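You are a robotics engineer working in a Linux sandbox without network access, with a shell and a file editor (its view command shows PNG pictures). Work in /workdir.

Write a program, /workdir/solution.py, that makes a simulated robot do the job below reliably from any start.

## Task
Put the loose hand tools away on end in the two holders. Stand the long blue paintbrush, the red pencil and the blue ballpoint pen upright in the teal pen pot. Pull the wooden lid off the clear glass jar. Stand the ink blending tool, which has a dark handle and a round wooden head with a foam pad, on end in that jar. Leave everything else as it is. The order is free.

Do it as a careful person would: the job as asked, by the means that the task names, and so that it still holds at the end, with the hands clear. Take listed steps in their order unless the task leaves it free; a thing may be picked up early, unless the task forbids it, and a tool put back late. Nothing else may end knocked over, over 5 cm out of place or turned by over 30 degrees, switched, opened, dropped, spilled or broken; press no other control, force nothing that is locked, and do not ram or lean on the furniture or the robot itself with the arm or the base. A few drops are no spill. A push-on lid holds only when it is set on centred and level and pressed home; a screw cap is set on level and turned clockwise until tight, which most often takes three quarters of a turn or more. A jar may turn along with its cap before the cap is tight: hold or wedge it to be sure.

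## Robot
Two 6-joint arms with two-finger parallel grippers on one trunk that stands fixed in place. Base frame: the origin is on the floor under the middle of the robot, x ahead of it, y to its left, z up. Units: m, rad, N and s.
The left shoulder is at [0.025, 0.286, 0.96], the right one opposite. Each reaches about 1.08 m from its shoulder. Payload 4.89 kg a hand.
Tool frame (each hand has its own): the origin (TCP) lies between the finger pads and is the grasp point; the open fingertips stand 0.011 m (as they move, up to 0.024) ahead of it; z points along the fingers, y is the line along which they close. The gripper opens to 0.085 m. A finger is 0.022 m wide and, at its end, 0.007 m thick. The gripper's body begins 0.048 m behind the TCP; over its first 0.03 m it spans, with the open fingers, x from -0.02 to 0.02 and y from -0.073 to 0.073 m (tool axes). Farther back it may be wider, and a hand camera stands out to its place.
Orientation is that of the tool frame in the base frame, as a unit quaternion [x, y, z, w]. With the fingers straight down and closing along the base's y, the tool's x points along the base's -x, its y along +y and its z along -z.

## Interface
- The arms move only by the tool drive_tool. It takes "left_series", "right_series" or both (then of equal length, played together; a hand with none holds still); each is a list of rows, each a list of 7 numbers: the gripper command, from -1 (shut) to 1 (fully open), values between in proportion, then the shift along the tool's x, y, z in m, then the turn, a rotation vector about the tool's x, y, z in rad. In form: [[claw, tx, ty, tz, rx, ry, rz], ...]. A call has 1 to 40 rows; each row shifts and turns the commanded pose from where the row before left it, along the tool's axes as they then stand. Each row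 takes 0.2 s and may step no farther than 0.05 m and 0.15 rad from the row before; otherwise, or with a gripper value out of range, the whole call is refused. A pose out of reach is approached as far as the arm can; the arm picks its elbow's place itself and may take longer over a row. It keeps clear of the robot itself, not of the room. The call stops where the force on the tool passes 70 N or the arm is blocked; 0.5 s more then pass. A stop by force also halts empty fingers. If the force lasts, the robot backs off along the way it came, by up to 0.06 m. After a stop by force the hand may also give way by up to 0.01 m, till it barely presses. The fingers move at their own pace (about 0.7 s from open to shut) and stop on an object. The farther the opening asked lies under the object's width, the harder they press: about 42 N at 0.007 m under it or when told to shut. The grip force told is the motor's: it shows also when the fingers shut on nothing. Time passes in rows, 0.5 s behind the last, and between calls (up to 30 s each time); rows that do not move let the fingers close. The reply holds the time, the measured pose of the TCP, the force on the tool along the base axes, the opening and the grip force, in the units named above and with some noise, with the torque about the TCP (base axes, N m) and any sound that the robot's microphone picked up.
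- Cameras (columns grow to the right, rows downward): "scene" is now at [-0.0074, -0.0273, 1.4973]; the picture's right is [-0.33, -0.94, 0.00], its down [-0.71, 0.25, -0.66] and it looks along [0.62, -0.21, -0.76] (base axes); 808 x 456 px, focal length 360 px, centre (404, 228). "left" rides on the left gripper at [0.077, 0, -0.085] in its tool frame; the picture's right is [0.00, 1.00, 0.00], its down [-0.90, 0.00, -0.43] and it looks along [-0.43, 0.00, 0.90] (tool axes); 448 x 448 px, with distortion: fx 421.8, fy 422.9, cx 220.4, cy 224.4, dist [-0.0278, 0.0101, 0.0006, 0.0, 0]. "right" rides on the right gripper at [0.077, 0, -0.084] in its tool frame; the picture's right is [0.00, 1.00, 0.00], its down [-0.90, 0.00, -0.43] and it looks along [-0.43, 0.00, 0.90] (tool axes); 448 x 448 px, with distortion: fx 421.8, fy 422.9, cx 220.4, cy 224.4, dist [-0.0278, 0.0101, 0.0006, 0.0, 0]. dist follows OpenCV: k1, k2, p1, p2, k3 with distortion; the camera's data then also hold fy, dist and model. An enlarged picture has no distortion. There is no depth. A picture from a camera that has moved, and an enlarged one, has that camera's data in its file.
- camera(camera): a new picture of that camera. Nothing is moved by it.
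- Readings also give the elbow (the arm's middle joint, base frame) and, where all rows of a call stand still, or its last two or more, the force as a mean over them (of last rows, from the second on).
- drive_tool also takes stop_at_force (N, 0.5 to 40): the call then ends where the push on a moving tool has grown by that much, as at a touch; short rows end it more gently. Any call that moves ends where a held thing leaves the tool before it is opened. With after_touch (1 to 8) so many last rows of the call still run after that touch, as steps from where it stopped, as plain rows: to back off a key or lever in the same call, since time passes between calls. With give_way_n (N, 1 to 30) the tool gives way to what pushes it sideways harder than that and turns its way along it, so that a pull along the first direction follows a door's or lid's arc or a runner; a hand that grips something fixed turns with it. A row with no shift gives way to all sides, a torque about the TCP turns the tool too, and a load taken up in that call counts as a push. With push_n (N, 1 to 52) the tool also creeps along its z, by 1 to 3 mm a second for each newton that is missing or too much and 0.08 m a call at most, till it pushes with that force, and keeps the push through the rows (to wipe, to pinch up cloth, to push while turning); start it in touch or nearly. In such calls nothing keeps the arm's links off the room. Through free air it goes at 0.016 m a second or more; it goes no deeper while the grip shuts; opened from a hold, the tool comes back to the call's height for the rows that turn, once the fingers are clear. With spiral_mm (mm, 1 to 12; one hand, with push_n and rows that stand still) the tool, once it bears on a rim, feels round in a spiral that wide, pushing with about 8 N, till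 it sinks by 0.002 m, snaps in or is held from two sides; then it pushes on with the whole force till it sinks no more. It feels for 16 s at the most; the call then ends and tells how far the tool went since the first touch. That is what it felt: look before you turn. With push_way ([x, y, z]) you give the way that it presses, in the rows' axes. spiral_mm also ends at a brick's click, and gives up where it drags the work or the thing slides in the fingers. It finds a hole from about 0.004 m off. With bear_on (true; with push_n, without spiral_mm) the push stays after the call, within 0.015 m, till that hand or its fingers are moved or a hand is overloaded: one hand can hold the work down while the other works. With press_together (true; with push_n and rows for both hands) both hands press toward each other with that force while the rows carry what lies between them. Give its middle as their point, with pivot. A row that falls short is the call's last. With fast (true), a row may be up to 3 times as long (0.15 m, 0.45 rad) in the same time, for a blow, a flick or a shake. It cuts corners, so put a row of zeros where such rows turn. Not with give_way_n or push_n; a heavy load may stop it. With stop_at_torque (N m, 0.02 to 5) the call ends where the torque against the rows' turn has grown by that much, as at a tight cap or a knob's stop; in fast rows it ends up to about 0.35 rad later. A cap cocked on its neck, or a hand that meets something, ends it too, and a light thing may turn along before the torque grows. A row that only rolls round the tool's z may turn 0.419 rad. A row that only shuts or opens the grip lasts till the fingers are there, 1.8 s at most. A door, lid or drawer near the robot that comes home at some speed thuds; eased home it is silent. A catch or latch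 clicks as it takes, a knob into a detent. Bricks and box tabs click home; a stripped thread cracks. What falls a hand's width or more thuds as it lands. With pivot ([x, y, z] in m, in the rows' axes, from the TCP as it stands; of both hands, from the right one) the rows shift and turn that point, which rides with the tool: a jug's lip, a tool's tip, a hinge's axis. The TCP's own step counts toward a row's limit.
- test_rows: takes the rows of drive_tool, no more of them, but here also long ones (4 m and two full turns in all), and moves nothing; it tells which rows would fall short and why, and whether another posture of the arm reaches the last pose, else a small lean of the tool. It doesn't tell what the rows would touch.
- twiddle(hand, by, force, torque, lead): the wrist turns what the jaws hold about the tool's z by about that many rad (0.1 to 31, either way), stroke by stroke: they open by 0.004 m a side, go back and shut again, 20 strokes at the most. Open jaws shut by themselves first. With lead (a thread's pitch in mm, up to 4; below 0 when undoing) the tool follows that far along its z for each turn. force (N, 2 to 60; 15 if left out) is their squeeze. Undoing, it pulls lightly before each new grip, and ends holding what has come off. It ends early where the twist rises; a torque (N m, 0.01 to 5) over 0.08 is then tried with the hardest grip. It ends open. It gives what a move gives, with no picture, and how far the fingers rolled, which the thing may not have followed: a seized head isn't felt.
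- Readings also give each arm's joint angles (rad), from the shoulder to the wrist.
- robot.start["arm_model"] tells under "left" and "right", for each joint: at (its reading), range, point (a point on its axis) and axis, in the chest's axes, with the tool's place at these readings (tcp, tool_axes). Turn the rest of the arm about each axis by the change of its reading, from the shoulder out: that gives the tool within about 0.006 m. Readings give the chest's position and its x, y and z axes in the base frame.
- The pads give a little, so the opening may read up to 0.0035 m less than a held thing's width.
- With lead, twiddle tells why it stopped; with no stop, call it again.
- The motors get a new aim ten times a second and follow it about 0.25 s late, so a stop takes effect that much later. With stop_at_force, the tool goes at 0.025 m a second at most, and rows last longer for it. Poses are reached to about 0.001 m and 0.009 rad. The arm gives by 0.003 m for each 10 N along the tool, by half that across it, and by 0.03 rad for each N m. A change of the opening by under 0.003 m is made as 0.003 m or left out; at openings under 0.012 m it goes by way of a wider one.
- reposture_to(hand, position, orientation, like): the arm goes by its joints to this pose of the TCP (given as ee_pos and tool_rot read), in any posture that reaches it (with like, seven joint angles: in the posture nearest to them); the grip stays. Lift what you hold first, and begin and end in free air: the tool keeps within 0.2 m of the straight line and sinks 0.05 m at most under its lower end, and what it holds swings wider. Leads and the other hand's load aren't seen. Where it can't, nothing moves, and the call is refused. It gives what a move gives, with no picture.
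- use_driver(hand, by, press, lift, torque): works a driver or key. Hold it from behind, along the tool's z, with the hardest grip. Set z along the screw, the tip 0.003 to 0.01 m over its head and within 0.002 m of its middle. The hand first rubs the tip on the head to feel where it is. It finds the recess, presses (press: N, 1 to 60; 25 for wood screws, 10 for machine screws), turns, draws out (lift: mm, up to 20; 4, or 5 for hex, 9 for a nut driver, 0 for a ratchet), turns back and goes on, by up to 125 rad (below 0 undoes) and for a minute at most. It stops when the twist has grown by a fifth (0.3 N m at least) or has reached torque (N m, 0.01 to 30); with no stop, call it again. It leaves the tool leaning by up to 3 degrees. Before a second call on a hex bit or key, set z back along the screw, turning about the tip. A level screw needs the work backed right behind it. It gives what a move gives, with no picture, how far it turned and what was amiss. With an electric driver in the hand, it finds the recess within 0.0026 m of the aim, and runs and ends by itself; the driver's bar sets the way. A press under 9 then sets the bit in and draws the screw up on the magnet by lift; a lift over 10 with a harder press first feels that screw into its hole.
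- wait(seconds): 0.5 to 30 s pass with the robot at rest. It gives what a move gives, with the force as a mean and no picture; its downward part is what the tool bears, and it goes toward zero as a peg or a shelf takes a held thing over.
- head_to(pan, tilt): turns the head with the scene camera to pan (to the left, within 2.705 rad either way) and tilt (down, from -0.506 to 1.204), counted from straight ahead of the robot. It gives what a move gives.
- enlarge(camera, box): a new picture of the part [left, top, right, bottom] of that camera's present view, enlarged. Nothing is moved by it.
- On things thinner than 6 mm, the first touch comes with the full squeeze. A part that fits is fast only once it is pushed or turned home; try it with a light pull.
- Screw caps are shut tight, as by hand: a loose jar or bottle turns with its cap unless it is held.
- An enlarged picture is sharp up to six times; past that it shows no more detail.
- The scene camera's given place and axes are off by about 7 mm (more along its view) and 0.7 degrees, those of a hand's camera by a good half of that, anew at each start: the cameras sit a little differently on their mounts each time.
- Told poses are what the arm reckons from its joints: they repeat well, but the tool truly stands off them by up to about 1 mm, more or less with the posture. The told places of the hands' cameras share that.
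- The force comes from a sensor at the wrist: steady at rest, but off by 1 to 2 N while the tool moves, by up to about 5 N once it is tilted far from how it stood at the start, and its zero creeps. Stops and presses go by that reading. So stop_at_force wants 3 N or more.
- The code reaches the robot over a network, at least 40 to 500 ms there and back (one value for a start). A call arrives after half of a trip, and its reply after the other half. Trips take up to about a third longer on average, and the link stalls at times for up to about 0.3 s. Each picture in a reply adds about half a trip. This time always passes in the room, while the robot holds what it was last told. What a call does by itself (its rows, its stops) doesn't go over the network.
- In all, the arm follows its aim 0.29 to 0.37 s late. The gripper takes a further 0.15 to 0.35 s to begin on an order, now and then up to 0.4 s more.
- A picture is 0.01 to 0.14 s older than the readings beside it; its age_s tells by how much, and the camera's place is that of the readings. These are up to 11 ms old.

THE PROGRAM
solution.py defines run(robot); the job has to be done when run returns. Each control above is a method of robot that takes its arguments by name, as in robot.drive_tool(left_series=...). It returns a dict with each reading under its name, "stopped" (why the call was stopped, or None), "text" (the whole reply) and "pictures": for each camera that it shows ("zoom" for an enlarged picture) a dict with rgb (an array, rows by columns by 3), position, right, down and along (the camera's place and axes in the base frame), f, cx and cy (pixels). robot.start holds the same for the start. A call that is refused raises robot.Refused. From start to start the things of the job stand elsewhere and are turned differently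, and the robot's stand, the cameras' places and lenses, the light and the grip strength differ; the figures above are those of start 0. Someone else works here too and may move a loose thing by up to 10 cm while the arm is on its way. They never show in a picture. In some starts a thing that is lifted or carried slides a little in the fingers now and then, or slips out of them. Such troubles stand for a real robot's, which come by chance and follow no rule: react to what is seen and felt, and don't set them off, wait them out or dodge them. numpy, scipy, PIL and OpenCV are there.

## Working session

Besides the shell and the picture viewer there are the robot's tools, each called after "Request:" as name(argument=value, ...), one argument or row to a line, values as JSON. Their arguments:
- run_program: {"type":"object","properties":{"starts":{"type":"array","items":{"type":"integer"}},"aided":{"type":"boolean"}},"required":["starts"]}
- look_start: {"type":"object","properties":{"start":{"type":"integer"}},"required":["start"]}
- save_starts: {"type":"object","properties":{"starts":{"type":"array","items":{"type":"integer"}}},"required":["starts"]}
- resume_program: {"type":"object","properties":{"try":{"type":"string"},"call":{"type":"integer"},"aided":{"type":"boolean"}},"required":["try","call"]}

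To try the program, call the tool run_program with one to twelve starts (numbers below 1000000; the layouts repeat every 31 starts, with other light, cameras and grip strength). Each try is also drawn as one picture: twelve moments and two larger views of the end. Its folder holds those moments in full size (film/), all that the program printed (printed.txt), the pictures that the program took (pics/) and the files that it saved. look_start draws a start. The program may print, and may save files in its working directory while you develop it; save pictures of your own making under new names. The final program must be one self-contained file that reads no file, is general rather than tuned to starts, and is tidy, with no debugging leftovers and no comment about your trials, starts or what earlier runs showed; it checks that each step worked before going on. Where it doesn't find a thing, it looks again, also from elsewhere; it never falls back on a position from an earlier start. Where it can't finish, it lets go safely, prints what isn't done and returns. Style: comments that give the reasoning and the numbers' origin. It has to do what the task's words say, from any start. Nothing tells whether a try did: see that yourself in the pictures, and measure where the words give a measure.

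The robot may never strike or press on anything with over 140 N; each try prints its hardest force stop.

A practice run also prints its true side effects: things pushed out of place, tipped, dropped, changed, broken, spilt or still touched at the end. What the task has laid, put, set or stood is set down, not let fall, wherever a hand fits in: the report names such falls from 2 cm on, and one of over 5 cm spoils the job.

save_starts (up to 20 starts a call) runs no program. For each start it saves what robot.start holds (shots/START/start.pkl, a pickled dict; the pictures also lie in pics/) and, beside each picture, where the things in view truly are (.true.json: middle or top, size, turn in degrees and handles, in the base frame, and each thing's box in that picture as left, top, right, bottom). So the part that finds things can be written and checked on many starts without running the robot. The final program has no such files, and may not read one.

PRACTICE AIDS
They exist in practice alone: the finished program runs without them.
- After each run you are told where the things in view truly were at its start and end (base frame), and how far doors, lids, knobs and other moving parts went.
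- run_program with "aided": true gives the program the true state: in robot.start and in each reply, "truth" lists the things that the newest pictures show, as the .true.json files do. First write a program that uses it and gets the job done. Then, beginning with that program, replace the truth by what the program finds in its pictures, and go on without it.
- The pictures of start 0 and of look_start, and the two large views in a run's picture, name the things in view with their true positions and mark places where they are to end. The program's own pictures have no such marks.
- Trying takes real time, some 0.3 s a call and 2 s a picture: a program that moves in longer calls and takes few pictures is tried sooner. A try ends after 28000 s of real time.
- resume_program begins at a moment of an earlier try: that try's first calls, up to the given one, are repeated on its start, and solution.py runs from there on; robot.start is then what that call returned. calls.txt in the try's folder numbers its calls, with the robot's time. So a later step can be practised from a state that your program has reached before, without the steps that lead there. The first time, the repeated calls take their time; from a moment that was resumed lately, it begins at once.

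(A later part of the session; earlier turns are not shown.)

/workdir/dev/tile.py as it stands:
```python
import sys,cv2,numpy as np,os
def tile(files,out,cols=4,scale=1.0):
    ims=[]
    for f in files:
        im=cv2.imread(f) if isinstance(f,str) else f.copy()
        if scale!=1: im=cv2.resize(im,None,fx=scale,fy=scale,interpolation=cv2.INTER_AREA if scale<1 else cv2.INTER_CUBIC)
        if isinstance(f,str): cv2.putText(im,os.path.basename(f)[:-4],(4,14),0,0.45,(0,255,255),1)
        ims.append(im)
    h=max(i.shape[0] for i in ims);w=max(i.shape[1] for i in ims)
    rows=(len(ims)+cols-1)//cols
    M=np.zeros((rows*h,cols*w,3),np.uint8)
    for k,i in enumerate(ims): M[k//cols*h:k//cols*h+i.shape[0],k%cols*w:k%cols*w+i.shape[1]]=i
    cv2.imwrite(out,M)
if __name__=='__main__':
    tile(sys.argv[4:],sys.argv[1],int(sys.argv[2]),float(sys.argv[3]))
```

View /workdir/runs/044_start513/film.png

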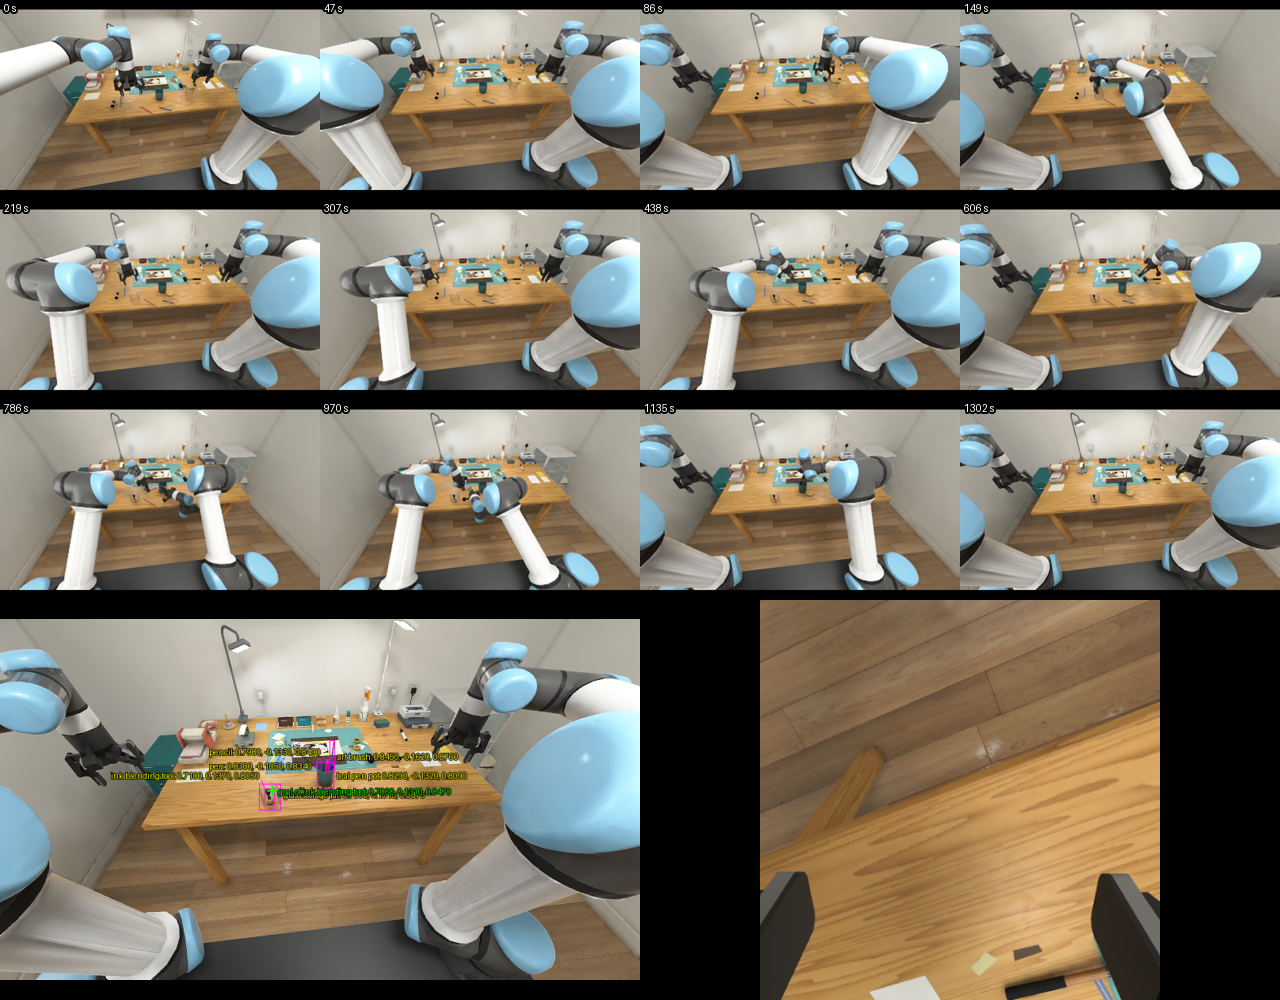

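```bash
cd /workdir && cat src/50_plan.py
```

```text
# ---------------------------------------------------------------------------------------------
# Plans. Each lists the ways to do a step, drops those out of reach or too tight, and takes the
# cheapest. A cost of 1 is about one joint at its limit, or a bare touch with something.
# ---------------------------------------------------------------------------------------------

EMPTY = np.zeros((0, 4))
BETWEEN_PADS = np.array([[0, 0, ahead, 0.011] for ahead in (0.01, -0.003, -0.016, -0.03)])      # as spheres
HOVER = 0.045           # the hand takes its last look from this height over a tool
TILTS = (0.0, -0.3, 0.3, -0.6, 0.6)     # of a hand that picks; more would bring its body to the table
LIFT = 0.018            # the jar is carried just clear of the lying rods, which are 0.01 m thick
SIDE_RUN = 0.09         # the side hand starts this far back, with its fingertips clear of the jar
PULL = 0.035            # the lid's plug is 0.01 m long
LID_DROP = HEIGHT["closed jar"] - HEIGHT["lid"]     # from its seat on the jar to the table
TAKE_RUN = 0.075        # a hand that takes a tool over starts this far back, clear of its top

# The heights of the fingertips when a hand takes a can from above. On the closed jar they stay
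# 0.003 m above the glass.
TIP_HEIGHT = {"lid": HEIGHT["closed jar"] - LID_RIM + 0.003, "jar": HEIGHT["jar"] - 0.022}

# A grip on a lying tool, `along` from its foot and tilted toward that.
Pinch = namedtuple("Pinch", "hand along tilt flip")
Taking = namedtuple("Taking", "hand hold roll")
Handover = namedtuple("Handover", "pinch offer taking")
Insertion = namedtuple("Insertion", "cost above down leaned away choice")
Opening = namedtuple("Opening", "top_hand grip way side")


def tightness(gap):
    """A cost that grows from 0 at a gap of 0.03 m to 1 at a touch."""
    return np.clip(1 - gap / 0.03, 0, 1) ** 2


def working_opening(tool, along):
    """The opening with which the fingers go round a tool: 0.012 m to spare on either side."""
    return 2 * tool.radius(along) + 0.024


def release_opening(tool):
    """In the jar there is room for only 0.004 m a side."""
    return 2 * tool.radius(tool.grip) + (0.008 if tool.holder == "jar" else 0.022)


def pick_pose(tool, line, pinch):
    """The hand on a lying tool, with the pads' lowest corner 0.001 m over the table."""
    point = tool.point(line, pinch.along)
    pose = reaching(point, azimuth_of(-line.axis), pinch.tilt, pinch.flip)
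    # A tilted pad meets the tool as far from its lower edge as from its end.
    inset = (point[2] - TABLE - 0.001) / (np.cos(pinch.tilt) + abs(np.sin(pinch.tilt)))
    pose = shifted(pose, (PAD_HALF_WIDTH - inset) * np.sign(pinch.tilt) * pinch.flip * pose[:3, 0])
    return backed(pose, tip_ahead(2 * tool.radius(pinch.along)) - inset)


def deep_hold(tool, slant):
    """The line of a tool, in the hand's frame, that crosses the middle of the pads at this angle."""
    axis = -np.array([np.sin(slant), 0, np.cos(slant)])
    return Line((tip_ahead(2 * tool.radius(tool.grip)) - tool.depth) * UP - tool.grip * axis, axis)


def holding(line, held, roll):
    """The hand that has a tool on this line, given its line in the hand's frame.

    `roll` turns the hand about the tool; at 0 the fingers close along a level line.
    """
    level, roll = unit(np.cross(UP + [1e-6, 0, 0], line.axis)), np.asarray(roll)[..., None]
    across = np.cos(roll) * level + np.sin(roll) * np.cross(line.axis, level)
    closing = np.cross(held.axis, np.cross([0, 1, 0], held.axis))
    return make_pose(line.foot, across, line.axis) @ np.linalg.inv(make_pose(held.foot, closing, held.axis))


def can_pose(centre, what, azimuth, tilt, flip):
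    return backed(reaching(centre + TIP_HEIGHT[what] * UP, azimuth, tilt, flip), tip_ahead(2 * CAN_RADIUS))


class Planner:
    """Chooses hands, grips and places."""

    def __init__(self, rig):
        self.rig, self.room = rig, rig.room
        self.whim = 0.0         # chance in the costs, so that a step that failed is tried another way

    def rate(self, hand, stages, least=0.008, **how):
        """The cost of moves, each given by the same stages; infinite where one is not possible."""
        q, gap = self.rig.assess(hand, np.stack(np.broadcast_arrays(*stages), -3), **how)
        gap = gap.min(-1)
        cost = self.rig.arms[hand].strain(q).max(-1) + tightness(gap)
        cost = cost + self.whim * self.rig.random.random(gap.shape)
        unwound = np.ptp(q[..., 5], axis=-1) < np.pi    # the last joint cannot pass its limit
        return np.where((gap >= least) & unwound, cost, np.inf)

    def effort(self, hand, poses, near=None):
        """A small cost for turning the joints far from where they are, or from another pose."""
        arm = self.rig.arms[hand]
        start = self.rig.joints(hand) if near is None else arm.inverse(near)[0]
        return 0.1 * np.abs(arm.inverse(poses)[0] - start).max(-1)

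    def viewpoints(self, hand, points, distances, slants, ignore=(), extra=None):
        """Poses in which the hand's camera looks at these points, each with its cost.

        `slants` are the angles of the line of sight from straight down. `extra` adds a cost for
        the lines of sight.
        """
        azimuth, slant, distance, flip = combinations(circle(24), slants, distances, (1, -1))
        sight = np.sin(slant)[:, None] * heading(azimuth) - np.cos(slant)[:, None] * UP
        eye = (points.min(0) + points.max(0)) / 2 - distance[:, None] * sight
        poses = reaching(eye, azimuth, slant + flip * SQUINT, flip)
        poses = shifted(poses, -poses[:, :3, :3] @ CAMERA_PLACE)
        cost = self.rate(hand, [poses], 0.025, opening=FULL_OPENING) + self.effort(hand, poses) + 0.5 * slant
        usable = np.flatnonzero(np.isfinite(cost))
        if not len(usable):
            return []
        share = np.linspace(0.03, 0.9, 24)[:, None, None]
        rays = points + share * (eye[usable, None, None] - points)
        centres, radii = self.rig.body(OTHER[hand], loaded=False)
        blocked = self.room.things_gap(rays, ignore) < 0.005
        blocked |= np.any(np.linalg.norm(rays[..., None, :] - centres, axis=-1) < radii + 0.005, -1)
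        cost = cost[usable] + 6 * blocked.any(1).mean(-1) + distance[usable]
        if extra:
            cost += extra(sight[usable])
        return list(zip(cost, poses[usable]))

    def leanings(self, tool):
        """For 12 directions of leaning a rod in the pot: the best place for its foot, the turn and a cost.

        A rod that leans from the middle of the smooth floor slides to the far wall, to a lean of 34
        degrees. One that stands at the wall rolls round the rim. So its foot goes part of the way
        toward the rim that it is leaned on; less far where another rod is in the way.
        """
        pot, inside = self.room.cans["pot"], self.room.inside("pot")
        rim = pot.height - FLOOR
        out = BORE - tool.radius(rim) - rim * np.tan(tool.lean + np.array([0, 0.05, 0.1, 0.15]))
        # The rim's place is known to about 0.002 m. The first rod is leaned that much too far, so
        # that it does not fall on the rim. That nudges the pot, so later ones are let go short of it.
        lean = np.arctan((BORE - tool.radius(rim) - out + (-0.0015 if inside else 0.0025)) / rim)
        toward = heading(circle(12))[:, None]
        foot = pot.centre + FLOOR * UP + out[:, None] * toward
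        # The rods go to different sides. The first leans neither into the hands' way in nor, should
        # it slide, out of their reach: across the table, away from the arm that has farther to come.
        cost = 5 * (lean - lean[0]) + (not inside) * (1 - toward[..., 1] * np.sign(pot.centre[1]))
        for _, line in map(self.room.tools.get, inside):
            cost = cost + np.maximum(toward @ unit(line.axis * [1, 1, 0]) + 0.5, 0)
        others = [name for name in [*self.room.cans, *self.room.tools] if name not in inside]
        for angle in (0 * lean[:, None], lean[:, None] / 2, lean[:, None]):
            points = tool.points(Line(foot, np.cos(angle) * UP + np.sin(angle) * toward), 40)
            gap = self.room.things_gap(points, others) - tool.radius(np.linspace(0, tool.length, 40))
            cost = cost + np.clip(1 - gap.min(-1) / 0.008, 0, 2) ** 2
        best = np.arange(12), np.argmin(cost, 1)
        return foot[best], (lean[:, None] * np.cross(UP, toward))[best], cost[best]

    def insertion(self, hand, tool, held, near=None, choice=None):
        """The cheapest way to stand a held tool in its holder. An earlier choice stays while it is good."""
        holder = self.room.cans[tool.holder]
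        if tool.holder == "jar":
            # The fingers reach into the jar too. It is they that have to be in its middle.
            roll, offset = combinations(circle(24), (0, 0.003, 0.006))
            toward = unit(holding(Line(holder.centre, UP), held, roll)[:, :3, 2] * [1, 1, 0])
            foot, lean, cost = holder.centre + FLOOR * UP + offset[:, None] * toward, 0 * toward, offset
        else:
            roll, index = combinations(circle(24), np.arange(12))
            foot, lean, cost = (values[index] for values in self.leanings(tool))
        down = holding(Line(foot, UP), held, roll)
        leaned = turned(down, lean, foot)
        # The foot has to come in clear even if the tool has slid unseen to the end of the grip.
        above = shifted(down, (self.room.top(tool.holder) + tool.spare - TABLE) * UP)
        away = shifted(down, TAKE_RUN * UP) if tool.holder == "jar" else backed(leaned, TAKE_RUN)
        halfway = shifted(down, (above - down)[:, :3, 3] / 2)
        # The spheres are 0.002 m too fat. That is spent only on a tool that has swung in the hand.
        least = 0.001 if near is None else -0.002
        cost = cost + self.rate(hand, [above, halfway, down, leaned, away], least, load=BETWEEN_PADS,
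                                opening=release_opening(tool), ignore=[tool.name], other=False)
        if near is not None:
            cost = cost + self.effort(hand, above, near)
        still_good = choice is not None and cost[choice] < cost.min() + 0.6 + self.whim
        best = choice if still_good else np.argmin(cost)
        return Insertion(cost[best], above[best], down[best], leaned[best], away[best], best)

    def free_lines(self, tool, heights, rises):
        """Lines over the bare strip, with the foot at these heights and rising at these angles."""
        spots = self.room.spots(0.05)
        index, yaw, height, rise = combinations(np.arange(len(spots)), circle(12), heights, rises)
        axis = np.cos(rise)[:, None] * heading(yaw) + np.sin(rise)[:, None] * UP
        foot = spots[index] - tool.length / 2 * axis * [1, 1, 0] + (tool.girth + height)[:, None] * UP
        points = tool.points(Line(foot, axis), 6)
        free = np.all(self.room.things_gap(points, [tool.name]) > tool.girth + 0.02, -1)
        free &= np.all((points[..., 0] > self.room.edge + 0.04) & (points[..., 0] < self.room.back), -1)
        return part_of(Line(foot, axis), free)

    def rate_round(self, hand, tool, along, stages, **how):
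        """The cost of moves with the open fingers round a tool, wherever the other arm is."""
        how = {"opening": working_opening(tool, along), "load": EMPTY, **how}
        return self.rate(hand, stages, ignore=[tool.name], other=False, **how)

    def pinches(self, tool, line):
        """The ways to pick a lying tool up, each with its cost, the cheapest first."""
        options = []
        for pinch in itertools.starmap(Pinch, itertools.product(HANDS, tool.pinches, TILTS, (1, -1))):
            pose = pick_pose(tool, line, pinch)
            cost = self.rate_round(pinch.hand, tool, pinch.along, [shifted(pose, HOVER * UP), pose], low=True)
            if np.isfinite(cost):
                options.append((cost + abs(pinch.tilt) + 15 * abs(pinch.along - tool.pinches[0]), pinch))
        return sorted(options)

    def takings(self, hand, tool, lines, rolls):
        """The ways to take a tool deep from these lines and on to its holder, with poses and costs."""
        options = []
        for hold in (deep_hold(tool, slant) for slant in tool.slants):
            onward = self.insertion(hand, tool, hold).cost
            for roll in rolls if np.isfinite(onward) else ():
                poses = holding(lines, hold, roll)
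                cost = self.rate_round(hand, tool, tool.grip, [backed(poses, TAKE_RUN), poses])
                # The pen lies with its clip to the side, and a pad that bears on the clip holds it badly.
                cost = cost + 1.5 * (tool is PEN) * np.cos(roll) ** 2
                options.append((Taking(hand, hold, roll), poses, onward + cost))
        return options

    def way_out(self, tool, line):
        """The shift that draws a standing tool clear along its axis, and out of its holder."""
        rise = 0.025 + HEIGHT[tool.holder] * (tool.name in self.room.inside(tool.holder))
        return rise * line.axis / line.axis[2] + 0.005 * UP

    def taking(self, tool, line):
        """How to take a standing tool, or None."""
        options = []
        for hand in HANDS:
            for taking, pose, cost in self.takings(hand, tool, line, circle(12)):
                stages = [backed(pose, TAKE_RUN / 2), pose, shifted(pose, self.way_out(tool, line))]
                # No second rod may come between the pads.
                cost += self.rate_round(hand, tool, tool.grip, stages, load=BETWEEN_PADS)
                options.append((cost, taking))
        cost, taking = min(options, key=lambda option: option[0], default=(np.inf, None))
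        return taking if np.isfinite(cost) else None

    def offers(self, tool, line, pinch, lines):
        """The poses in which a hand offers a tool on these lines, and their costs.

        A pinched tool may slip and roll on, so near, low and away from the table's edge is safest.
        """
        pick, middles, arm = pick_pose(tool, line, pinch), tool.middle(lines), self.rig.arms[pinch.hand]
        held = line_to_local(pick, line)
        poses = holding(lines, held, np.pi * (pinch.flip < 0))
        cost = self.rate_round(pinch.hand, tool, pinch.along, [backed(poses, HOVER), poses])
        # If something is in the direct way, the tool has to be carried over it.
        usable = np.isfinite(cost)
        q = np.linspace(arm.inverse(shifted(pick, HOVER * UP))[0], arm.inverse(poses[usable])[0], 5)[1:]
        centres, radii = arm.spheres(q, np.vstack([tool.spheres(held), gripper_spheres(2 * tool.girth)]))
        gap = np.min(self.room.things_gap(centres, [tool.name]) - radii, -1)
        cost[usable] += gap.min(0) < np.minimum(gap[-1], self.rig.MARGIN)
        way = 1.5 * flat_distance(middles, tool.middle(line)) + 2.5 * self.effort(pinch.hand, poses, pick)
        brink = np.clip(1 - (middles[:, 0] - self.room.edge) / 0.13, 0, 1)
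        return poses, cost + way + 4 * (middles[:, 2] - TABLE) + 1.5 * brink

    def handover(self, tool, line):
        """How one hand picks a lying tool up and the other takes it from there, or None.

        The table leaves the fingertips only 0.003 m of a rod to pinch, too little for a safe
        carry. So that grip is used for a short, low way, and the other hand's deep one for the rest.
        """
        lines = self.free_lines(tool, (0.035, 0.09), (0.0, 0.4, 0.8))
        pinches = [(cost, pinch) for cost, pinch in self.pinches(tool, line)
                   if tool.grip - pinch.along > 0.05]       # leaves room for the other hand
        best = np.inf, None
        for giver in HANDS:
            own = [(cost, pinch) for cost, pinch in pinches if pinch.hand == giver][:8]
            options = self.takings(OTHER[giver], tool, lines, circle(4)) if own else []
            if not options:
                continue
            takings, takes, take_costs = zip(*options)
            offers, offer_costs = zip(*(self.offers(tool, line, pinch, lines) for _, pinch in own))
            offers, takes = np.array(offers), np.array(takes)
            costs = (np.array([[cost] for cost, _ in own]) + offer_costs)[:, None] + take_costs
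            # Last, the two arms have to keep clear of each other.
            order = np.argsort(costs, axis=None)[:min(np.isfinite(costs).sum(), 6000)]
            for start in range(0, len(order), 300):
                giving, taking, index = np.unravel_index(order[start:start + 300], costs.shape)
                total = costs[giving, taking, index]
                if total[0] >= best[0]:
                    break
                offer, take = offers[giving, index], takes[taking, index]
                gap = self.between_arms(giver, [offer, backed(offer, HOVER)], [take, backed(take, TAKE_RUN)],
                                        working_opening(tool, tool.pinches[0]))
                total = np.where(gap > 0.008, total + tightness(gap), np.inf)
                pick = np.argmin(total)
                if total[pick] < best[0]:
                    best = total[pick], Handover(own[giving[pick]][1], offer[pick], takings[taking[pick]])
        return best[1]

    def laying(self, hand, tool, held):
        """A pose that lays a held tool on a free part of the table, in both hands' reach, or None."""
        lines = self.free_lines(tool, (0.0,), (0.0, 0.25, 0.6, 1.0, np.pi / 2))
        rise = lines.axis[:, 2] * ((lines.axis[:, 2] < 0.99) | (tool is not INK))       # it stands by itself
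        crowding = np.clip(1 - self.room.free_radius(tool.points(lines, 6)).min(-1) / 0.08, 0, 1)
        poses = np.concatenate([holding(lines, held, roll) for roll in (0, np.pi)])
        aside = np.abs(tool.middle(lines)[:, 1])
        cost = (np.tile(4 * rise + 2 * crowding + aside, 2) + 2.5 * self.effort(hand, poses)
                + self.rate(hand, [shifted(poses, HOVER * UP), poses], low=True))
        return poses[np.argmin(cost)] if np.isfinite(cost).any() else None

    def top_grips(self, hand, centre, what):
        """Poses that take the jar or its lid from above, and their costs, the cheapest first."""
        azimuth, tilt, flip = combinations(circle(18), (0.0, 0.25, 0.5), (1, -1))
        poses = can_pose(centre, what, azimuth, tilt, flip)
        cost = self.rate_top(hand, poses) + tilt + np.where((tilt == 0) & (flip == -1), np.inf, 0)
        order = [index for index in np.argsort(cost) if np.isfinite(cost[index])]
        return poses[order], cost[order]

    def rate_top(self, hand, poses):
        return self.rate(hand, [backed(poses, 0.085), shifted(poses, PULL * UP), poses],
                         opening=FULL_OPENING, load=EMPTY, ignore=["jar"], other=False)

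    def jar_way(self, hand, grip, start, goal):
        """The points of the cheapest low way for the jar, which keeps its turn, or None."""
        if flat_distance(start, goal) < 0.001:
            return [start]
        step, own = 0.0125, ["jar"] + self.room.inside("jar")
        points = np.vstack([start, goal, table_grid(*self.room.region(start, np.inf), step).reshape(-1, 3)])
        rods = [name for name, (_, line) in self.room.tools.items() if name != INK.name and not stands(line)]
        room = np.minimum(self.room.free_radius(points, own + rods),
                          self.room.things_gap(points + (HEIGHT["jar"] + LIFT) * UP, own)) - CAN_RADIUS
        # Close to its ends the way may be as tight as they are.
        need = np.min(room[:2] - 0.002 + 0.15 * flat_distance(points[:, None], points[:2]), 1)
        usable = room >= np.minimum(need, 0.012)
        points, room = points[usable], room[usable]
        over_rods = self.room.free_radius(points, own) - CAN_RADIUS < np.minimum(room, 0.01)
        poses = shifted(grip, points - start + LIFT * UP)
        cost = (1 + over_rods + 3 * np.clip(1 - room / 0.04, 0, 2) ** 2
                + self.rate(hand, [poses], opening=FULL_OPENING, load=EMPTY, ignore=own, other=False))
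        pairs = spatial.KDTree(points).query_pairs(2.3 * step, output_type="ndarray").T
        weights = flat_distance(*points[pairs]) * cost[pairs].sum(0) + 1e-9
        graph = sparse.coo_matrix((weights, pairs), (len(points), len(points)))
        _, onward = dijkstra(graph, directed=False, indices=1, return_predecessors=True)
        way = [0]
        while onward[way[-1]] >= 0:
            way.append(onward[way[-1]])
        return list(points[way]) if way[-1] == 1 else None

    def opening(self):
        """How to open the jar: one hand takes the lid from above, the other the glass from the side.

        If both cannot get at it where it stands, the upper hand first carries it between them.
        """
        home = self.room.cans["jar"].centre
        spots = self.room.spots(0.025)
        room = self.room.free_radius(spots, ["jar"]) - CAN_RADIUS
        spots, room = np.vstack([home, spots[room > 0.015]]), np.append(1, room[room > 0.015])
        carrying = 0.6 + flat_distance(spots, home) + np.clip(1 - room / 0.04, 0, 1) / 2
        carrying[0] = 0
        index, azimuth, tilt = combinations(np.arange(len(spots)), circle(24), (1.31, 1.2))
        sides = backed(reaching(spots[index] + 0.047 * UP, azimuth, tilt), 0.005)
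        best = np.inf, None
        for top_hand in HANDS:
            side_hand = OTHER[top_hand]
            grips, grip_cost = self.top_grips(top_hand, home, "lid")
            if not len(grips):
                continue
            costs = carrying[index] + self.rate(side_hand, [backed(sides, SIDE_RUN), sides],
                                                opening=FULL_OPENING, ignore=["jar"], other=False)
            for choice in np.argsort(costs)[:150]:
                if costs[choice] + grip_cost[0] >= best[0]:
                    break
                spot, side = spots[index[choice]], sides[choice]
                tops = shifted(grips, spot - home)
                gap = self.between_arms(top_hand, [tops, shifted(tops, PULL * UP)],
                                        [side, backed(side, SIDE_RUN)])
                total = costs[choice] + grip_cost + self.rate_top(top_hand, tops) + tightness(gap)
                total[gap < 0.004] = np.inf
                pick = np.argmin(total)
                way = self.jar_way(top_hand, grips[pick], home, spot) if total[pick] < best[0] else None
                if way:
                    best = total[pick], Opening(top_hand, grips[pick], way, side)
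        return best[1]

    def between_arms(self, hand, stages, other_stages, opening=FULL_OPENING):
        """The least gap between the arms, each in any of its stages, for stacks of such moves."""
        def body(name, poses):
            arm = self.rig.arms[name]
            centres, radii = arm.spheres(arm.inverse(np.stack(poses, -3))[0], gripper_spheres(opening))
            return centres.reshape(*centres.shape[:-3], -1, 3), np.tile(radii, len(poses))

        return spheres_gap(*body(hand, stages), *body(OTHER[hand], other_stages))

    def lid_rest(self, hand, grip, start, keep_free):
        """A pose for laying the lid on the table, well away from all else, or None.

        `grip` is the hand's pose when the lid is on the jar at `start`.
        """
        spots = self.room.spots(0.03)
        room = np.minimum(self.room.free_radius(spots), self.room.things_gap(spots + 0.005 * UP) - 0.01)
        apart = self.room.things_gap(spots + 0.005 * UP)
        for a, b in zip(keep_free, keep_free[1:]):
            lane = segment_distance(spots, a, b) - CAN_RADIUS
            room, apart = np.minimum(room, lane), np.minimum(apart, lane)
        usable = np.flatnonzero(room > CAN_RADIUS + 0.012)
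        index, turn = combinations(usable, (0, -0.7, 0.7, -1.4, 1.4))
        poses = shifted(turned(grip, turn[:, None] * UP, start), spots[index] - start - LID_DROP * UP)
        stages = [shifted(poses, (LID_DROP + PULL) * UP), poses]
        cost = self.rate(hand, stages, low=True, opening=FULL_OPENING, load=EMPTY)
        cost += 3 * np.clip(1 - apart[index] / 0.14, 0, 1) ** 2
        cost += 2.5 * flat_distance(spots[index], start) + 0.1 * np.abs(turn)
        return poses[np.argmin(cost)] if np.isfinite(cost).any() else None

    def jar_move(self, start, goal):
        """The hand, its grip and the way for carrying the jar, or None."""
        options = []
        for hand in HANDS:
            grips, cost = self.top_grips(hand, start, "jar" if self.room.jar_is_open() else "lid")
            if len(grips):
                cost = cost + self.rate_top(hand, shifted(grips, goal - start)) + self.effort(hand, grips)
                options += [(cost[index], hand, grips[index]) for index in np.flatnonzero(np.isfinite(cost))]
        for _, hand, grip in sorted(options, key=lambda option: option[0])[:20]:
            way = self.jar_way(hand, grip, start, goal)
            if way:
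                return hand, grip, way
        return None
```

```bash
cd /workdir/runs/044_start513 && sed -n 55,135p calls.txt | tr '\n' ';'; echo; ls pics | grep png | sed -n 20,60p | tr '\n' ' '; ls film; cp film/04_219s.png /workdir/view/a.png; cp film/11_1302s.png /workdir/view/b.png; python ../../dev/tile.py /workdir/view/f513.png 1 1.5 film/03_149s.png film/04_219s.png film/11_1302s.png
```

```text
55 96.8 s enlarge;56 97.2 s enlarge;57 97.5 s enlarge;58 97.8 s enlarge;59 108.5 s test_rows;60 111.5 s drive_tool;61 111.6 s camera;62 112.3 s test_rows;63 115.2 s drive_tool;64 115.7 s test_rows;65 119.7 s drive_tool;66 119.8 s camera;67 122.2 s drive_tool;68 127.5 s drive_tool;69 129.9 s drive_tool;70 130.1 s test_rows;71 133.7 s drive_tool;72 133.8 s camera;73 134.2 s test_rows;74 137.8 s drive_tool;75 140.0 s drive_tool;76 148.7 s drive_tool;77 150.3 s drive_tool;78 155.2 s drive_tool;79 155.3 s test_rows;80 158.7 s drive_tool;81 162.2 s drive_tool;82 164.1 s drive_tool;83 172.9 s drive_tool;84 174.1 s drive_tool;85 176.1 s drive_tool;86 179.2 s drive_tool;87 180.8 s drive_tool;88 183.4 s drive_tool;89 183.5 s test_rows;90 187.3 s drive_tool;91 187.5 s test_rows;92 191.8 s drive_tool;93 195.4 s drive_tool;94 196.9 s drive_tool;95 199.9 s drive_tool;96 200.1 s test_rows;97 201.8 s drive_tool;98 202.0 s test_rows;99 206.0 s drive_tool;100 206.1 s enlarge;101 206.4 s enlarge;102 206.7 s enlarge;103 216.1 s test_rows;104 219.3 s drive_tool;105 219.4 s camera;106 219.9 s test_rows;107 223.1 s drive_tool;108 227.4 s drive_tool;109 230.4 s drive_tool;110 230.5 s test_rows;111 232.3 s drive_tool;112 232.5 s test_rows;113 234.0 s drive_tool;114 234.1 s enlarge;115 234.4 s enlarge;116 234.8 s enlarge;117 243.2 s test_rows;118 246.6 s drive_tool;119 246.8 s camera;120 247.2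 s test_rows;121 250.6 s drive_tool;122 255.2 s drive_tool;123 258.2 s drive_tool;124 258.3 s test_rows;125 260.1 s drive_tool;126 260.2 s test_rows;127 261.8 s drive_tool;128 261.9 s enlarge;129 262.2 s enlarge;130 262.6 s enlarge;131 270.9 s test_rows;132 275.1 s drive_tool;133 275.2 s camera;134 275.8 s test_rows;135 279.9 s drive_tool;
064_right.png 067_zoom.png 068_zoom.png 069_zoom.png 071_zoom.png 075_right.png 081_right.png 089_left.png 124_zoom.png 125_zoom.png 126_zoom.png 130_left.png 140_zoom.png 141_zoom.png 142_zoom.png 146_left.png 156_zoom.png 157_zoom.png 158_zoom.png 162_left.png 172_zoom.png 173_zoom.png 174_zoom.png 177_left.png 181_left.png 190_right.png 193_left.png 218_left.png 227_left.png 238_right.png 243_left.png 246_zoom.png 247_zoom.png 248_zoom.png 252_left.png 255_left.png 264_right.png 267_left.png 293_left.png 302_left.png 305_left.png 00_0s.png
01_47s.png
02_86s.png
03_149s.png
04_219s.png
05_307s.png
06_438s.png
07_606s.png
08_786s.png
09_970s.png
10_1135s.png
11_1302s.png
```

View /workdir/view/f513.png

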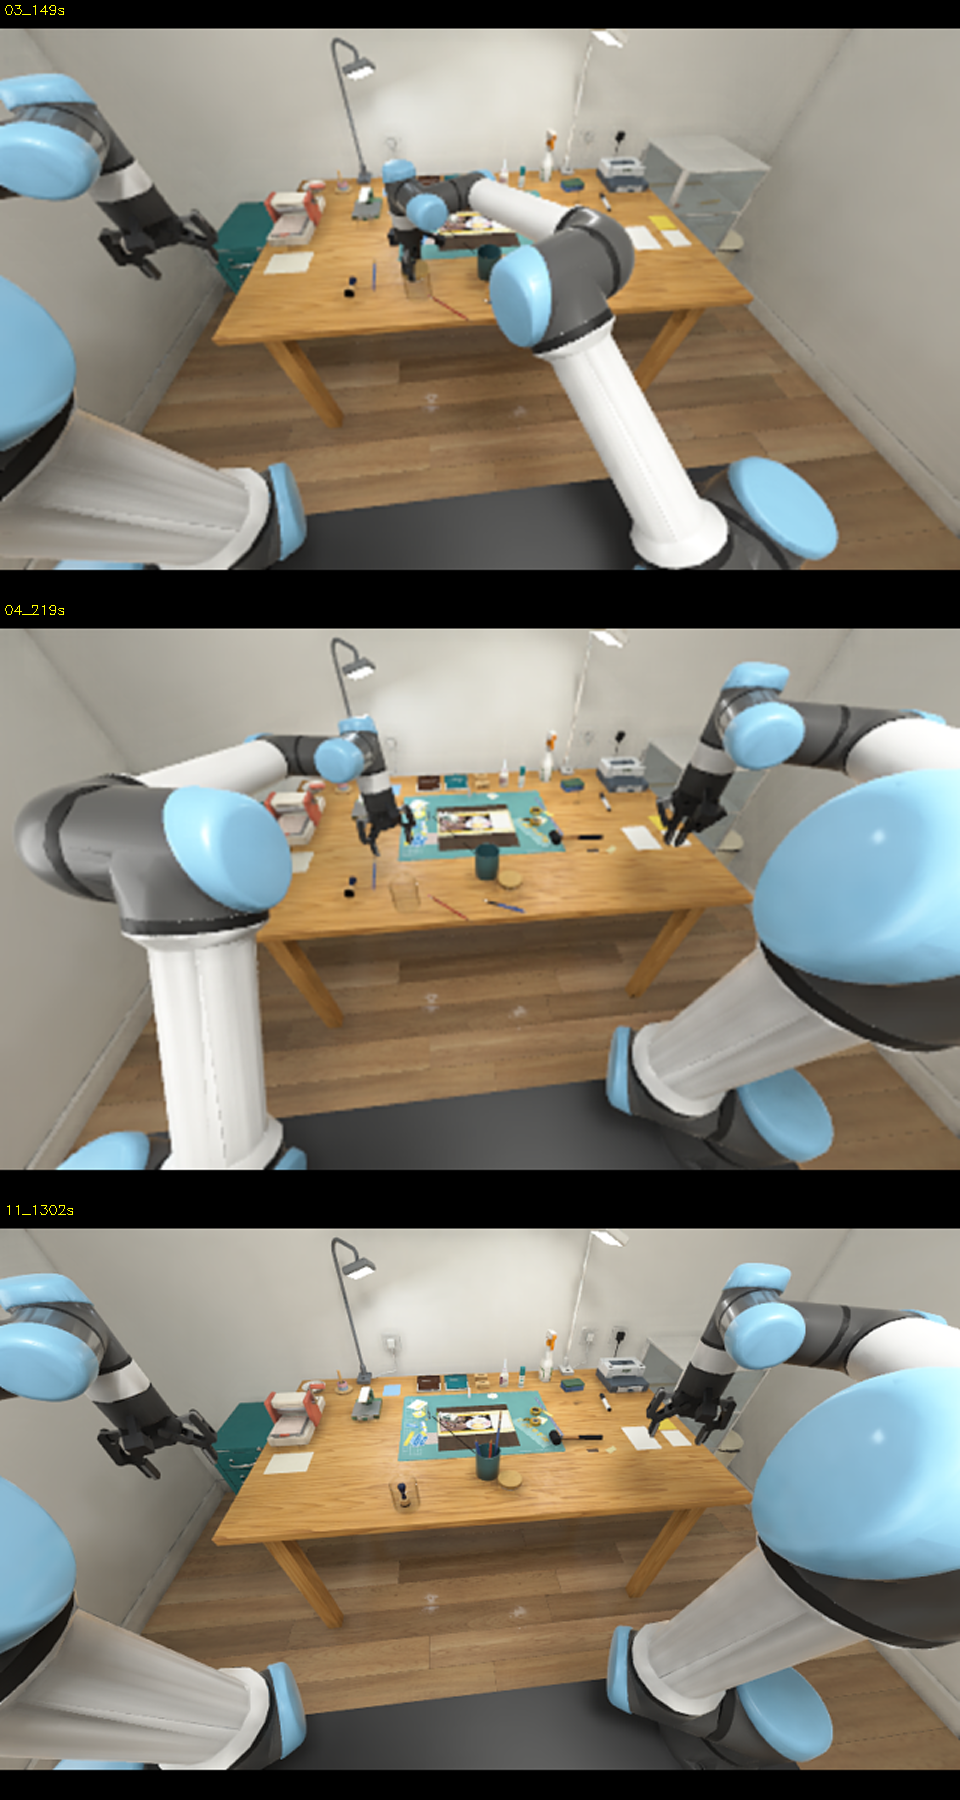

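```bash
cd /workdir && cat dev/sim.py | head -120; cat src/25_things.py
```

```text
"""kinematic stand-in: whole job with true perception; reports troubles, least clearances, loaded times"""
exec(open('/workdir/dev/lib.py').read())
import os,json,pickle,types,io,traceback
class Fake:
    class Refused(Exception): pass
    def __init__(s,start): s.start=start; s.r=dict(start); s.t=0; s.bad=[]; s.loaded={}; s.sweep={}; s.guard=0; s.log=[]
    def test_rows(s,**k): return {'text':'ok'}
    def drive_tool(s,left_series=None,right_series=None,**o):
        hand='left' if left_series else 'right'; rows=np.array(left_series or right_series); rig=s.rig
        assert len(rows)<=40 and np.linalg.norm(rows[:,1:4],axis=1).max()<=.05 and np.linalg.norm(rows[:,4:],axis=1).max()<=.15
        P=rig.pose(hand); path=[]
        for r in rows:
            M=np.eye(4); M[:3,:3]=Rotation.from_rotvec(r[4:]).as_matrix(); M[:3,3]=r[1:4]; P=P@M; path.append(P)
        q,ok=rig.arms[hand].inverse(np.array(path)); s.t+=.2*len(rows)+.8
        st='/'.join(f.name for f in traceback.extract_stack() if f.name in ('open_jar','lay_lid','return_jar','pick','take','grasp','insert','let_go','watch','check_holder','inspect','park','travel','take_jar','confirm'))
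        if len(rig.load[hand]): k=s.job.held[hand][0].name[:4]+('P' if 'grasp' in st else '') if hand in s.job.held else 'lid'; s.loaded[k]=s.loaded.get(k,0)+.2*len(rows)*(np.abs(rows[:,1:]).max()>0)
        if 'travel' in st and 'park' not in st:
            qq=np.vstack([rig.arms[hand].inverse(rig.pose(hand))[0],q]); c,rr=rig.body(hand,qq)
            sw=(flat_distance(c[1:],c[:-1])*rig.room.in_doubt(c[1:],rr,[n for n in rig.room.cans if n!='lid'])).max(-1).sum(); k=st.replace('/travel','').split('/')[-1]
            s.sweep[k]=s.sweep.get(k,0)+sw; s.guard+=bool(o)
        if len(rig.load[hand]) and np.abs(rows[:,1:]).max()>0 and os.environ.get('LOAD'):
            k=(s.job.held[hand][0].name[:4]+('P' if 'take' not in st and 'insert' not in st else '')) if hand in s.job.held else 'lid'
            for P_ in path:
                c=to_base(P_,rig.load[hand][:,:3]); s.log.append((k,c[:,0].mean()-rig.room.edge,c[:,0].min()-rig.room.edge,c[:,2].min()-TABLE,flat_distance(c[0],rig.room.cans['jar' if 'ink' in k else 'pot'].centre)))
        lim=rig.arms[hand].limits; over=np.maximum(lim[:,0]-q,q-lim[:,1]).max()
        if over>.03: s.bad.append('limit %.2f j%d %s'%(over,np.maximum(lim[:,0]-q,q-lim[:,1]).max(0).argmax(),st))
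        w=(rows[0,0]+1)/2*.085; r=dict(s.r); 
        if w>0: r[hand+'_grip_width']=w
        g=spheres_gap(*rig.arms[hand].spheres(q,gripper_spheres(rig.width(hand))),*rig.body(OTHER[hand],loaded=False)).min()
        if g<.003: s.bad.append('arms %.0f %s'%(g*1000,st))
        ig=[s.job.now]+['jar']*('jar' in st)+['lid']*('lay_lid' in st)
        g=rig.clearance(hand,q,load=EMPTY,ignore=ig,low=True,other=False).min()
        if g<-.001: s.bad.append('room %.0f %s %s'%(g*1000,s.job.now,st))
        r.update({hand+'_joint angles':np.insert(q[-1],2,0),hand+'_ee_pos':P[:3,3],hand+'_tool_rot':Rotation.from_matrix(P[:3,:3]).as_quat(),'stopped':None})
        s.r=r; return r
def truth(s):
    T={}
    for c in ('scene','left','right'):
        for t in json.load(open(f'/workdir/shots/{s}/pics/000_{c}.true.json'))['things']: T[t['name']]=t
    return T
def main(seed):
    if os.environ.get('OLD'):
        tv=Rig.travel.__dict__.get('o',Rig.travel)
        def travel0(s,h,g,pace=1.0,slides=(),low=False): return tv(s,h,g,pace,slides,True)
        travel0.o=tv; Rig.travel=travel0
    s=seed%31; T=truth(s); rnd=np.random.default_rng(seed)
    robot=Fake(pickle.load(open(f'/workdir/shots/{s}/start.pkl','rb'))); job=Job(robot); room,rig,eyes=job.room,job.rig,job.eyes; robot.rig=rig; robot.job=job; job.now=''
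    room.edge=T['ink blending tool']['centre'][0]-0.165+rnd.normal(0,.004); room.back=room.edge+0.28
    room.put_can('pot',np.array(T['teal pen pot']['centre'])); room.put_can('jar',np.array(T['glass storage jar']['centre']),True)
    for n,tool in TN.items(): room.tools[tool.name]=(tool,true_line(T[n]))
    moved=''
    if seed>=31:      # someone has moved a thing
        for _ in range(300):
            n=rnd.choice(list(room.tools)+list(room.cans)); d=rnd.uniform(.04,.1)*heading(rnd.uniform(0,7))
            if n in room.cans:
                c=room.cans[n].centre+d
                if room.free_radius(c,[n])>.05: room.put_can(n,c,n=='jar'); moved=n; break
            else:
                tool,l=room.tools[n]; l=tool.lying(tool.middle(l)+d,azimuth_of(l.axis)+rnd.normal(0,.3))
                if room.free_radius(tool.points(l),[n]).min()>.02: room.tools[n]=tool,l; moved=n; break
    eyes.head_shift=np.zeros(3); eyes.survey=lambda:None; pic0=types.SimpleNamespace(erase=lambda *a:0)
    eyes.snap=lambda h:types.SimpleNamespace(position=to_base(rig.pose(h),CAMERA_PLACE),erase=lambda *a:0); eyes.zoom=lambda p:(robot.bad.append('head view'),pic0)[1]
    def fit_can(pics,kind,near,reach):
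        if kind=='closed jar' and reach==.015: return None
        return room.cans[kind.split()[-1]].centre
    eyes.fit_can=fit_can; eyes.spot_tools=lambda *a:{n:l for n,(t,l) in room.tools.items()}
    G=globals(); G['find_again']=lambda p,t,l:(l,1); G['find_held']=lambda p,t,pose,e:(e,1)
    def upright(p,tool,c,e):
        if tool is INK or flat_distance(e.foot,c)>.028: return e,1
        a=heading(azimuth_of(e.axis)+rnd.normal(0,.2)); f=c+FLOOR*UP-.032*a
        return (Line(f,unit(.066*a+.094*UP)),1) if rnd.random()<.07 else (e,1)
    G['find_upright']=upright
    rig.feel=lambda h,goal,last:bool(rig.line(h,goal,.2)) if last else False
    job.set_down=lambda h,pose,w:rig.line(h,pose,.2)
    def eg(h,w,what): robot.r[h+'_grip_width']=w; rig.reading=robot.r
    job.expect_grip=eg
    lg=job.release
    def release(hand,o):
        if hand in job.held and OTHER[hand] not in job.held and job.held[hand][0].name not in room.tools:
            t,l=job.held[hand]; l=line_to_base(rig.pose(hand),l); room.tools[t.name]=t,(l if stands(l) else t.lying(t.middle(l),azimuth_of(l.axis))); robot.bad.append('laid '+t.name)
        lg(hand,o)
    job.release=release
    pa=job.put_away
    def put_away(tool): job.now=tool.name; pa(tool)
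    job.put_away=put_away
    t0=time.process_time(); out=io.StringIO()
    with contextlib.redirect_stdout(out):
        try: job.work()
        except Exception: print(traceback.format_exc()[-600:])
    if os.environ.get('LOAD'): pickle.dump(robot.log,open('/tmp/load_%d.pkl'%seed,'wb'))
    txt=out.getvalue().replace('The job is done.\n','').replace('Could not ','').strip().replace('\n',' || ')
    return '%3d %-6s t%.0f cpu%.0f %s %s %s'%(seed,moved[:6],robot.t,time.process_time()-t0,'guard%d '%robot.guard+' '.join('%s:%.0f'%(k,v*100) for k,v in robot.sweep.items() if v>.01),robot.bad or '',txt[:600])
if __name__=='__main__':
    import multiprocessing as mp
    a=sys.argv[1:]; seeds=range(int(a[1]),int(a[2])) if a[0]=='r' else [int(x) for x in a]
    with mp.Pool(2) as p:
        for o in p.imap(main,seeds): print(o,flush=True)
# ---------------------------------------------------------------------------------------------
# The things of the job. Their sizes were measured in close pictures; no place is assumed.
# ---------------------------------------------------------------------------------------------

TABLE = 0.76            # height of the table top
CAN_RADIUS = 0.04       # of pot, jar and lid alike
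BORE = 0.0365           # inner radius of pot and jar
FLOOR = 0.004           # height of their floors
HEIGHT = {"pot": 0.098, "jar": 0.094, "closed jar": 0.11, "lid": 0.026}
LID_RIM = 0.016         # the part of the lid that stands out of the jar; the rest is its plug

BLUE, RED, DARK, GREY, TEAL, LID_WOOD, NAVY, IN_VIEW = range(8)     # the layers of a picture

# Where a tool is: the end that goes down in the holder, and the way from there to its top.
Line = namedtuple("Line", "foot axis")
# An upright cylinder on the table. A solid one has a bore below 0.
Can = namedtuple("Can", "centre height bore")


def table_grid(low, high, step):
    """Points of the table between two corners, as rows by columns."""
    x, y = np.meshgrid(np.arange(low[0], high[0], step), np.arange(low[1], high[1], step), indexing="ij")
    return np.stack([x, y, np.full(x.shape, TABLE)], -1)


def on_table(xy):
    xy = np.asarray(xy, float)[..., :2]
    return np.concatenate([xy, np.full(xy.shape[:-1] + (1,), TABLE)], -1)


def line_to_base(pose, line):
    return Line(to_base(pose, line.foot), to_base(pose, line.axis) - pose[..., :3, 3])


def line_to_local(pose, line):
    return Line(to_local(pose, line.foot), to_local(pose, line.axis + pose[..., :3, 3]))


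def stands(line):
    return bool(np.all(line.axis[..., 2] > 0.7))


def part_of(lines, index):
    return Line(lines.foot[index], lines.axis[index])


class Tool:
    """A hand tool as a round body with bands of colour, given in mm from its foot.

    outline: rows of distance and radius.
    bands: rows of start, end, layer and weight, the main colour first.
    pinches: where one hand may pick it off the table, the best place first.
    grip: where the other takes it over, far enough up to stand it in the holder.
    depth: how far behind the fingertips that point then is (the pads are 37 mm long).
    slants: the angles that it may then make with the fingers.
    slope: its angle as it lies. lean: its angle in the pot, at which its foot does not slide.
    """

    def __init__(self, name, holder, outline, bands, pinches, grip, depth=16, slants=(0.55, 0.85),
                 slope=0.0, lean=0.19):
        self.name, self.holder, self.slope, self.lean = name, holder, slope, lean
        self.outline = np.array(outline) / 1000
        self.bands = [(start / 1000, end / 1000, layer, weight) for start, end, layer, weight in bands]
        self.pinches, self.grip, self.depth = np.array(pinches) / 1000, grip / 1000, depth / 1000
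        self.slants = sorted({sign * slant for slant in slants for sign in (-1, 1)})
        self.length, self.girth = self.outline.max(0)
        self.colour = bands[0][2]
        self.spare = max(0.025, self.length - self.grip)        # how far it can slide down in the grip

    def radius(self, along):
        return np.interp(along, *self.outline.T)

    def point(self, line, along):
        return line.foot + np.asarray(along)[..., None] * line.axis

    def middle(self, line):
        return self.point(line, self.length / 2)

    def points(self, line, count=12):
        """Points along its axis; for a stack of lines, along the last axis but one."""
        return line.foot[..., None, :] + np.linspace(0, self.length, count)[:, None] * line.axis[..., None, :]

    def spheres(self, line):
        return np.column_stack([self.points(line), self.radius(np.linspace(0, self.length, 12))])

    def lying(self, middle, yaw):
        """The line of the tool at rest on the table."""
        axis = np.cos(self.slope) * heading(yaw) - np.sin(self.slope) * UP
        foot = np.asarray(middle) - self.length / 2 * axis
        foot[..., 2] = TABLE + self.girth
        return Line(foot, axis)


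# The ink tool stands on its foam. It is shorter than the jar, so only fingers that come from above
# can put it in, and a deeper grip would bring their knuckles onto the rim. It lies on its head and
# the bulb of its handle, hence the slope.
INK = Tool("ink blending tool", "jar", [(0, 16), (27, 16), (29, 8), (38, 5.5), (68, 11.7), (76, 8), (79, 4)],
           [(42, 78, BLUE, 1)], pinches=(16, 68), grip=68, depth=12, slants=(0.0, 0.15), slope=0.07)
# The pen goes in tip down, the pencil point up, and the brush bristles up, so that they are not bent.
PEN = Tool("pen", "pot", [(0, 1), (18, 4.7), (134, 4.8), (142, 3)],
           [(53, 134, BLUE, 1), (18, 53, DARK, 1), (5, 18, GREY, 0.7)], pinches=(48, 28, 66, 130), grip=122)
PENCIL = Tool("pencil", "pot", [(0, 3.5), (157, 3.8), (172, 0.5)],
              [(23, 157, RED, 1), (9, 23, GREY, 1), (0, 9, RED, 1)], pinches=(65, 35, 12, 100, 145), grip=138)
BRUSH = Tool("paintbrush", "pot", [(0, 1.6), (140, 4.5), (165, 4), (170, 3), (210, 3), (225, 1)],
             [(0, 165, BLUE, 1), (165, 196, GREY, 1)], pinches=(85, 55, 30, 140, 185), grip=155, lean=0.105)

# The brush is top-heavy and the likeliest to slide. It goes in while it has the pot to itself.
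TOOLS = (INK, BRUSH, PEN, PENCIL)
```

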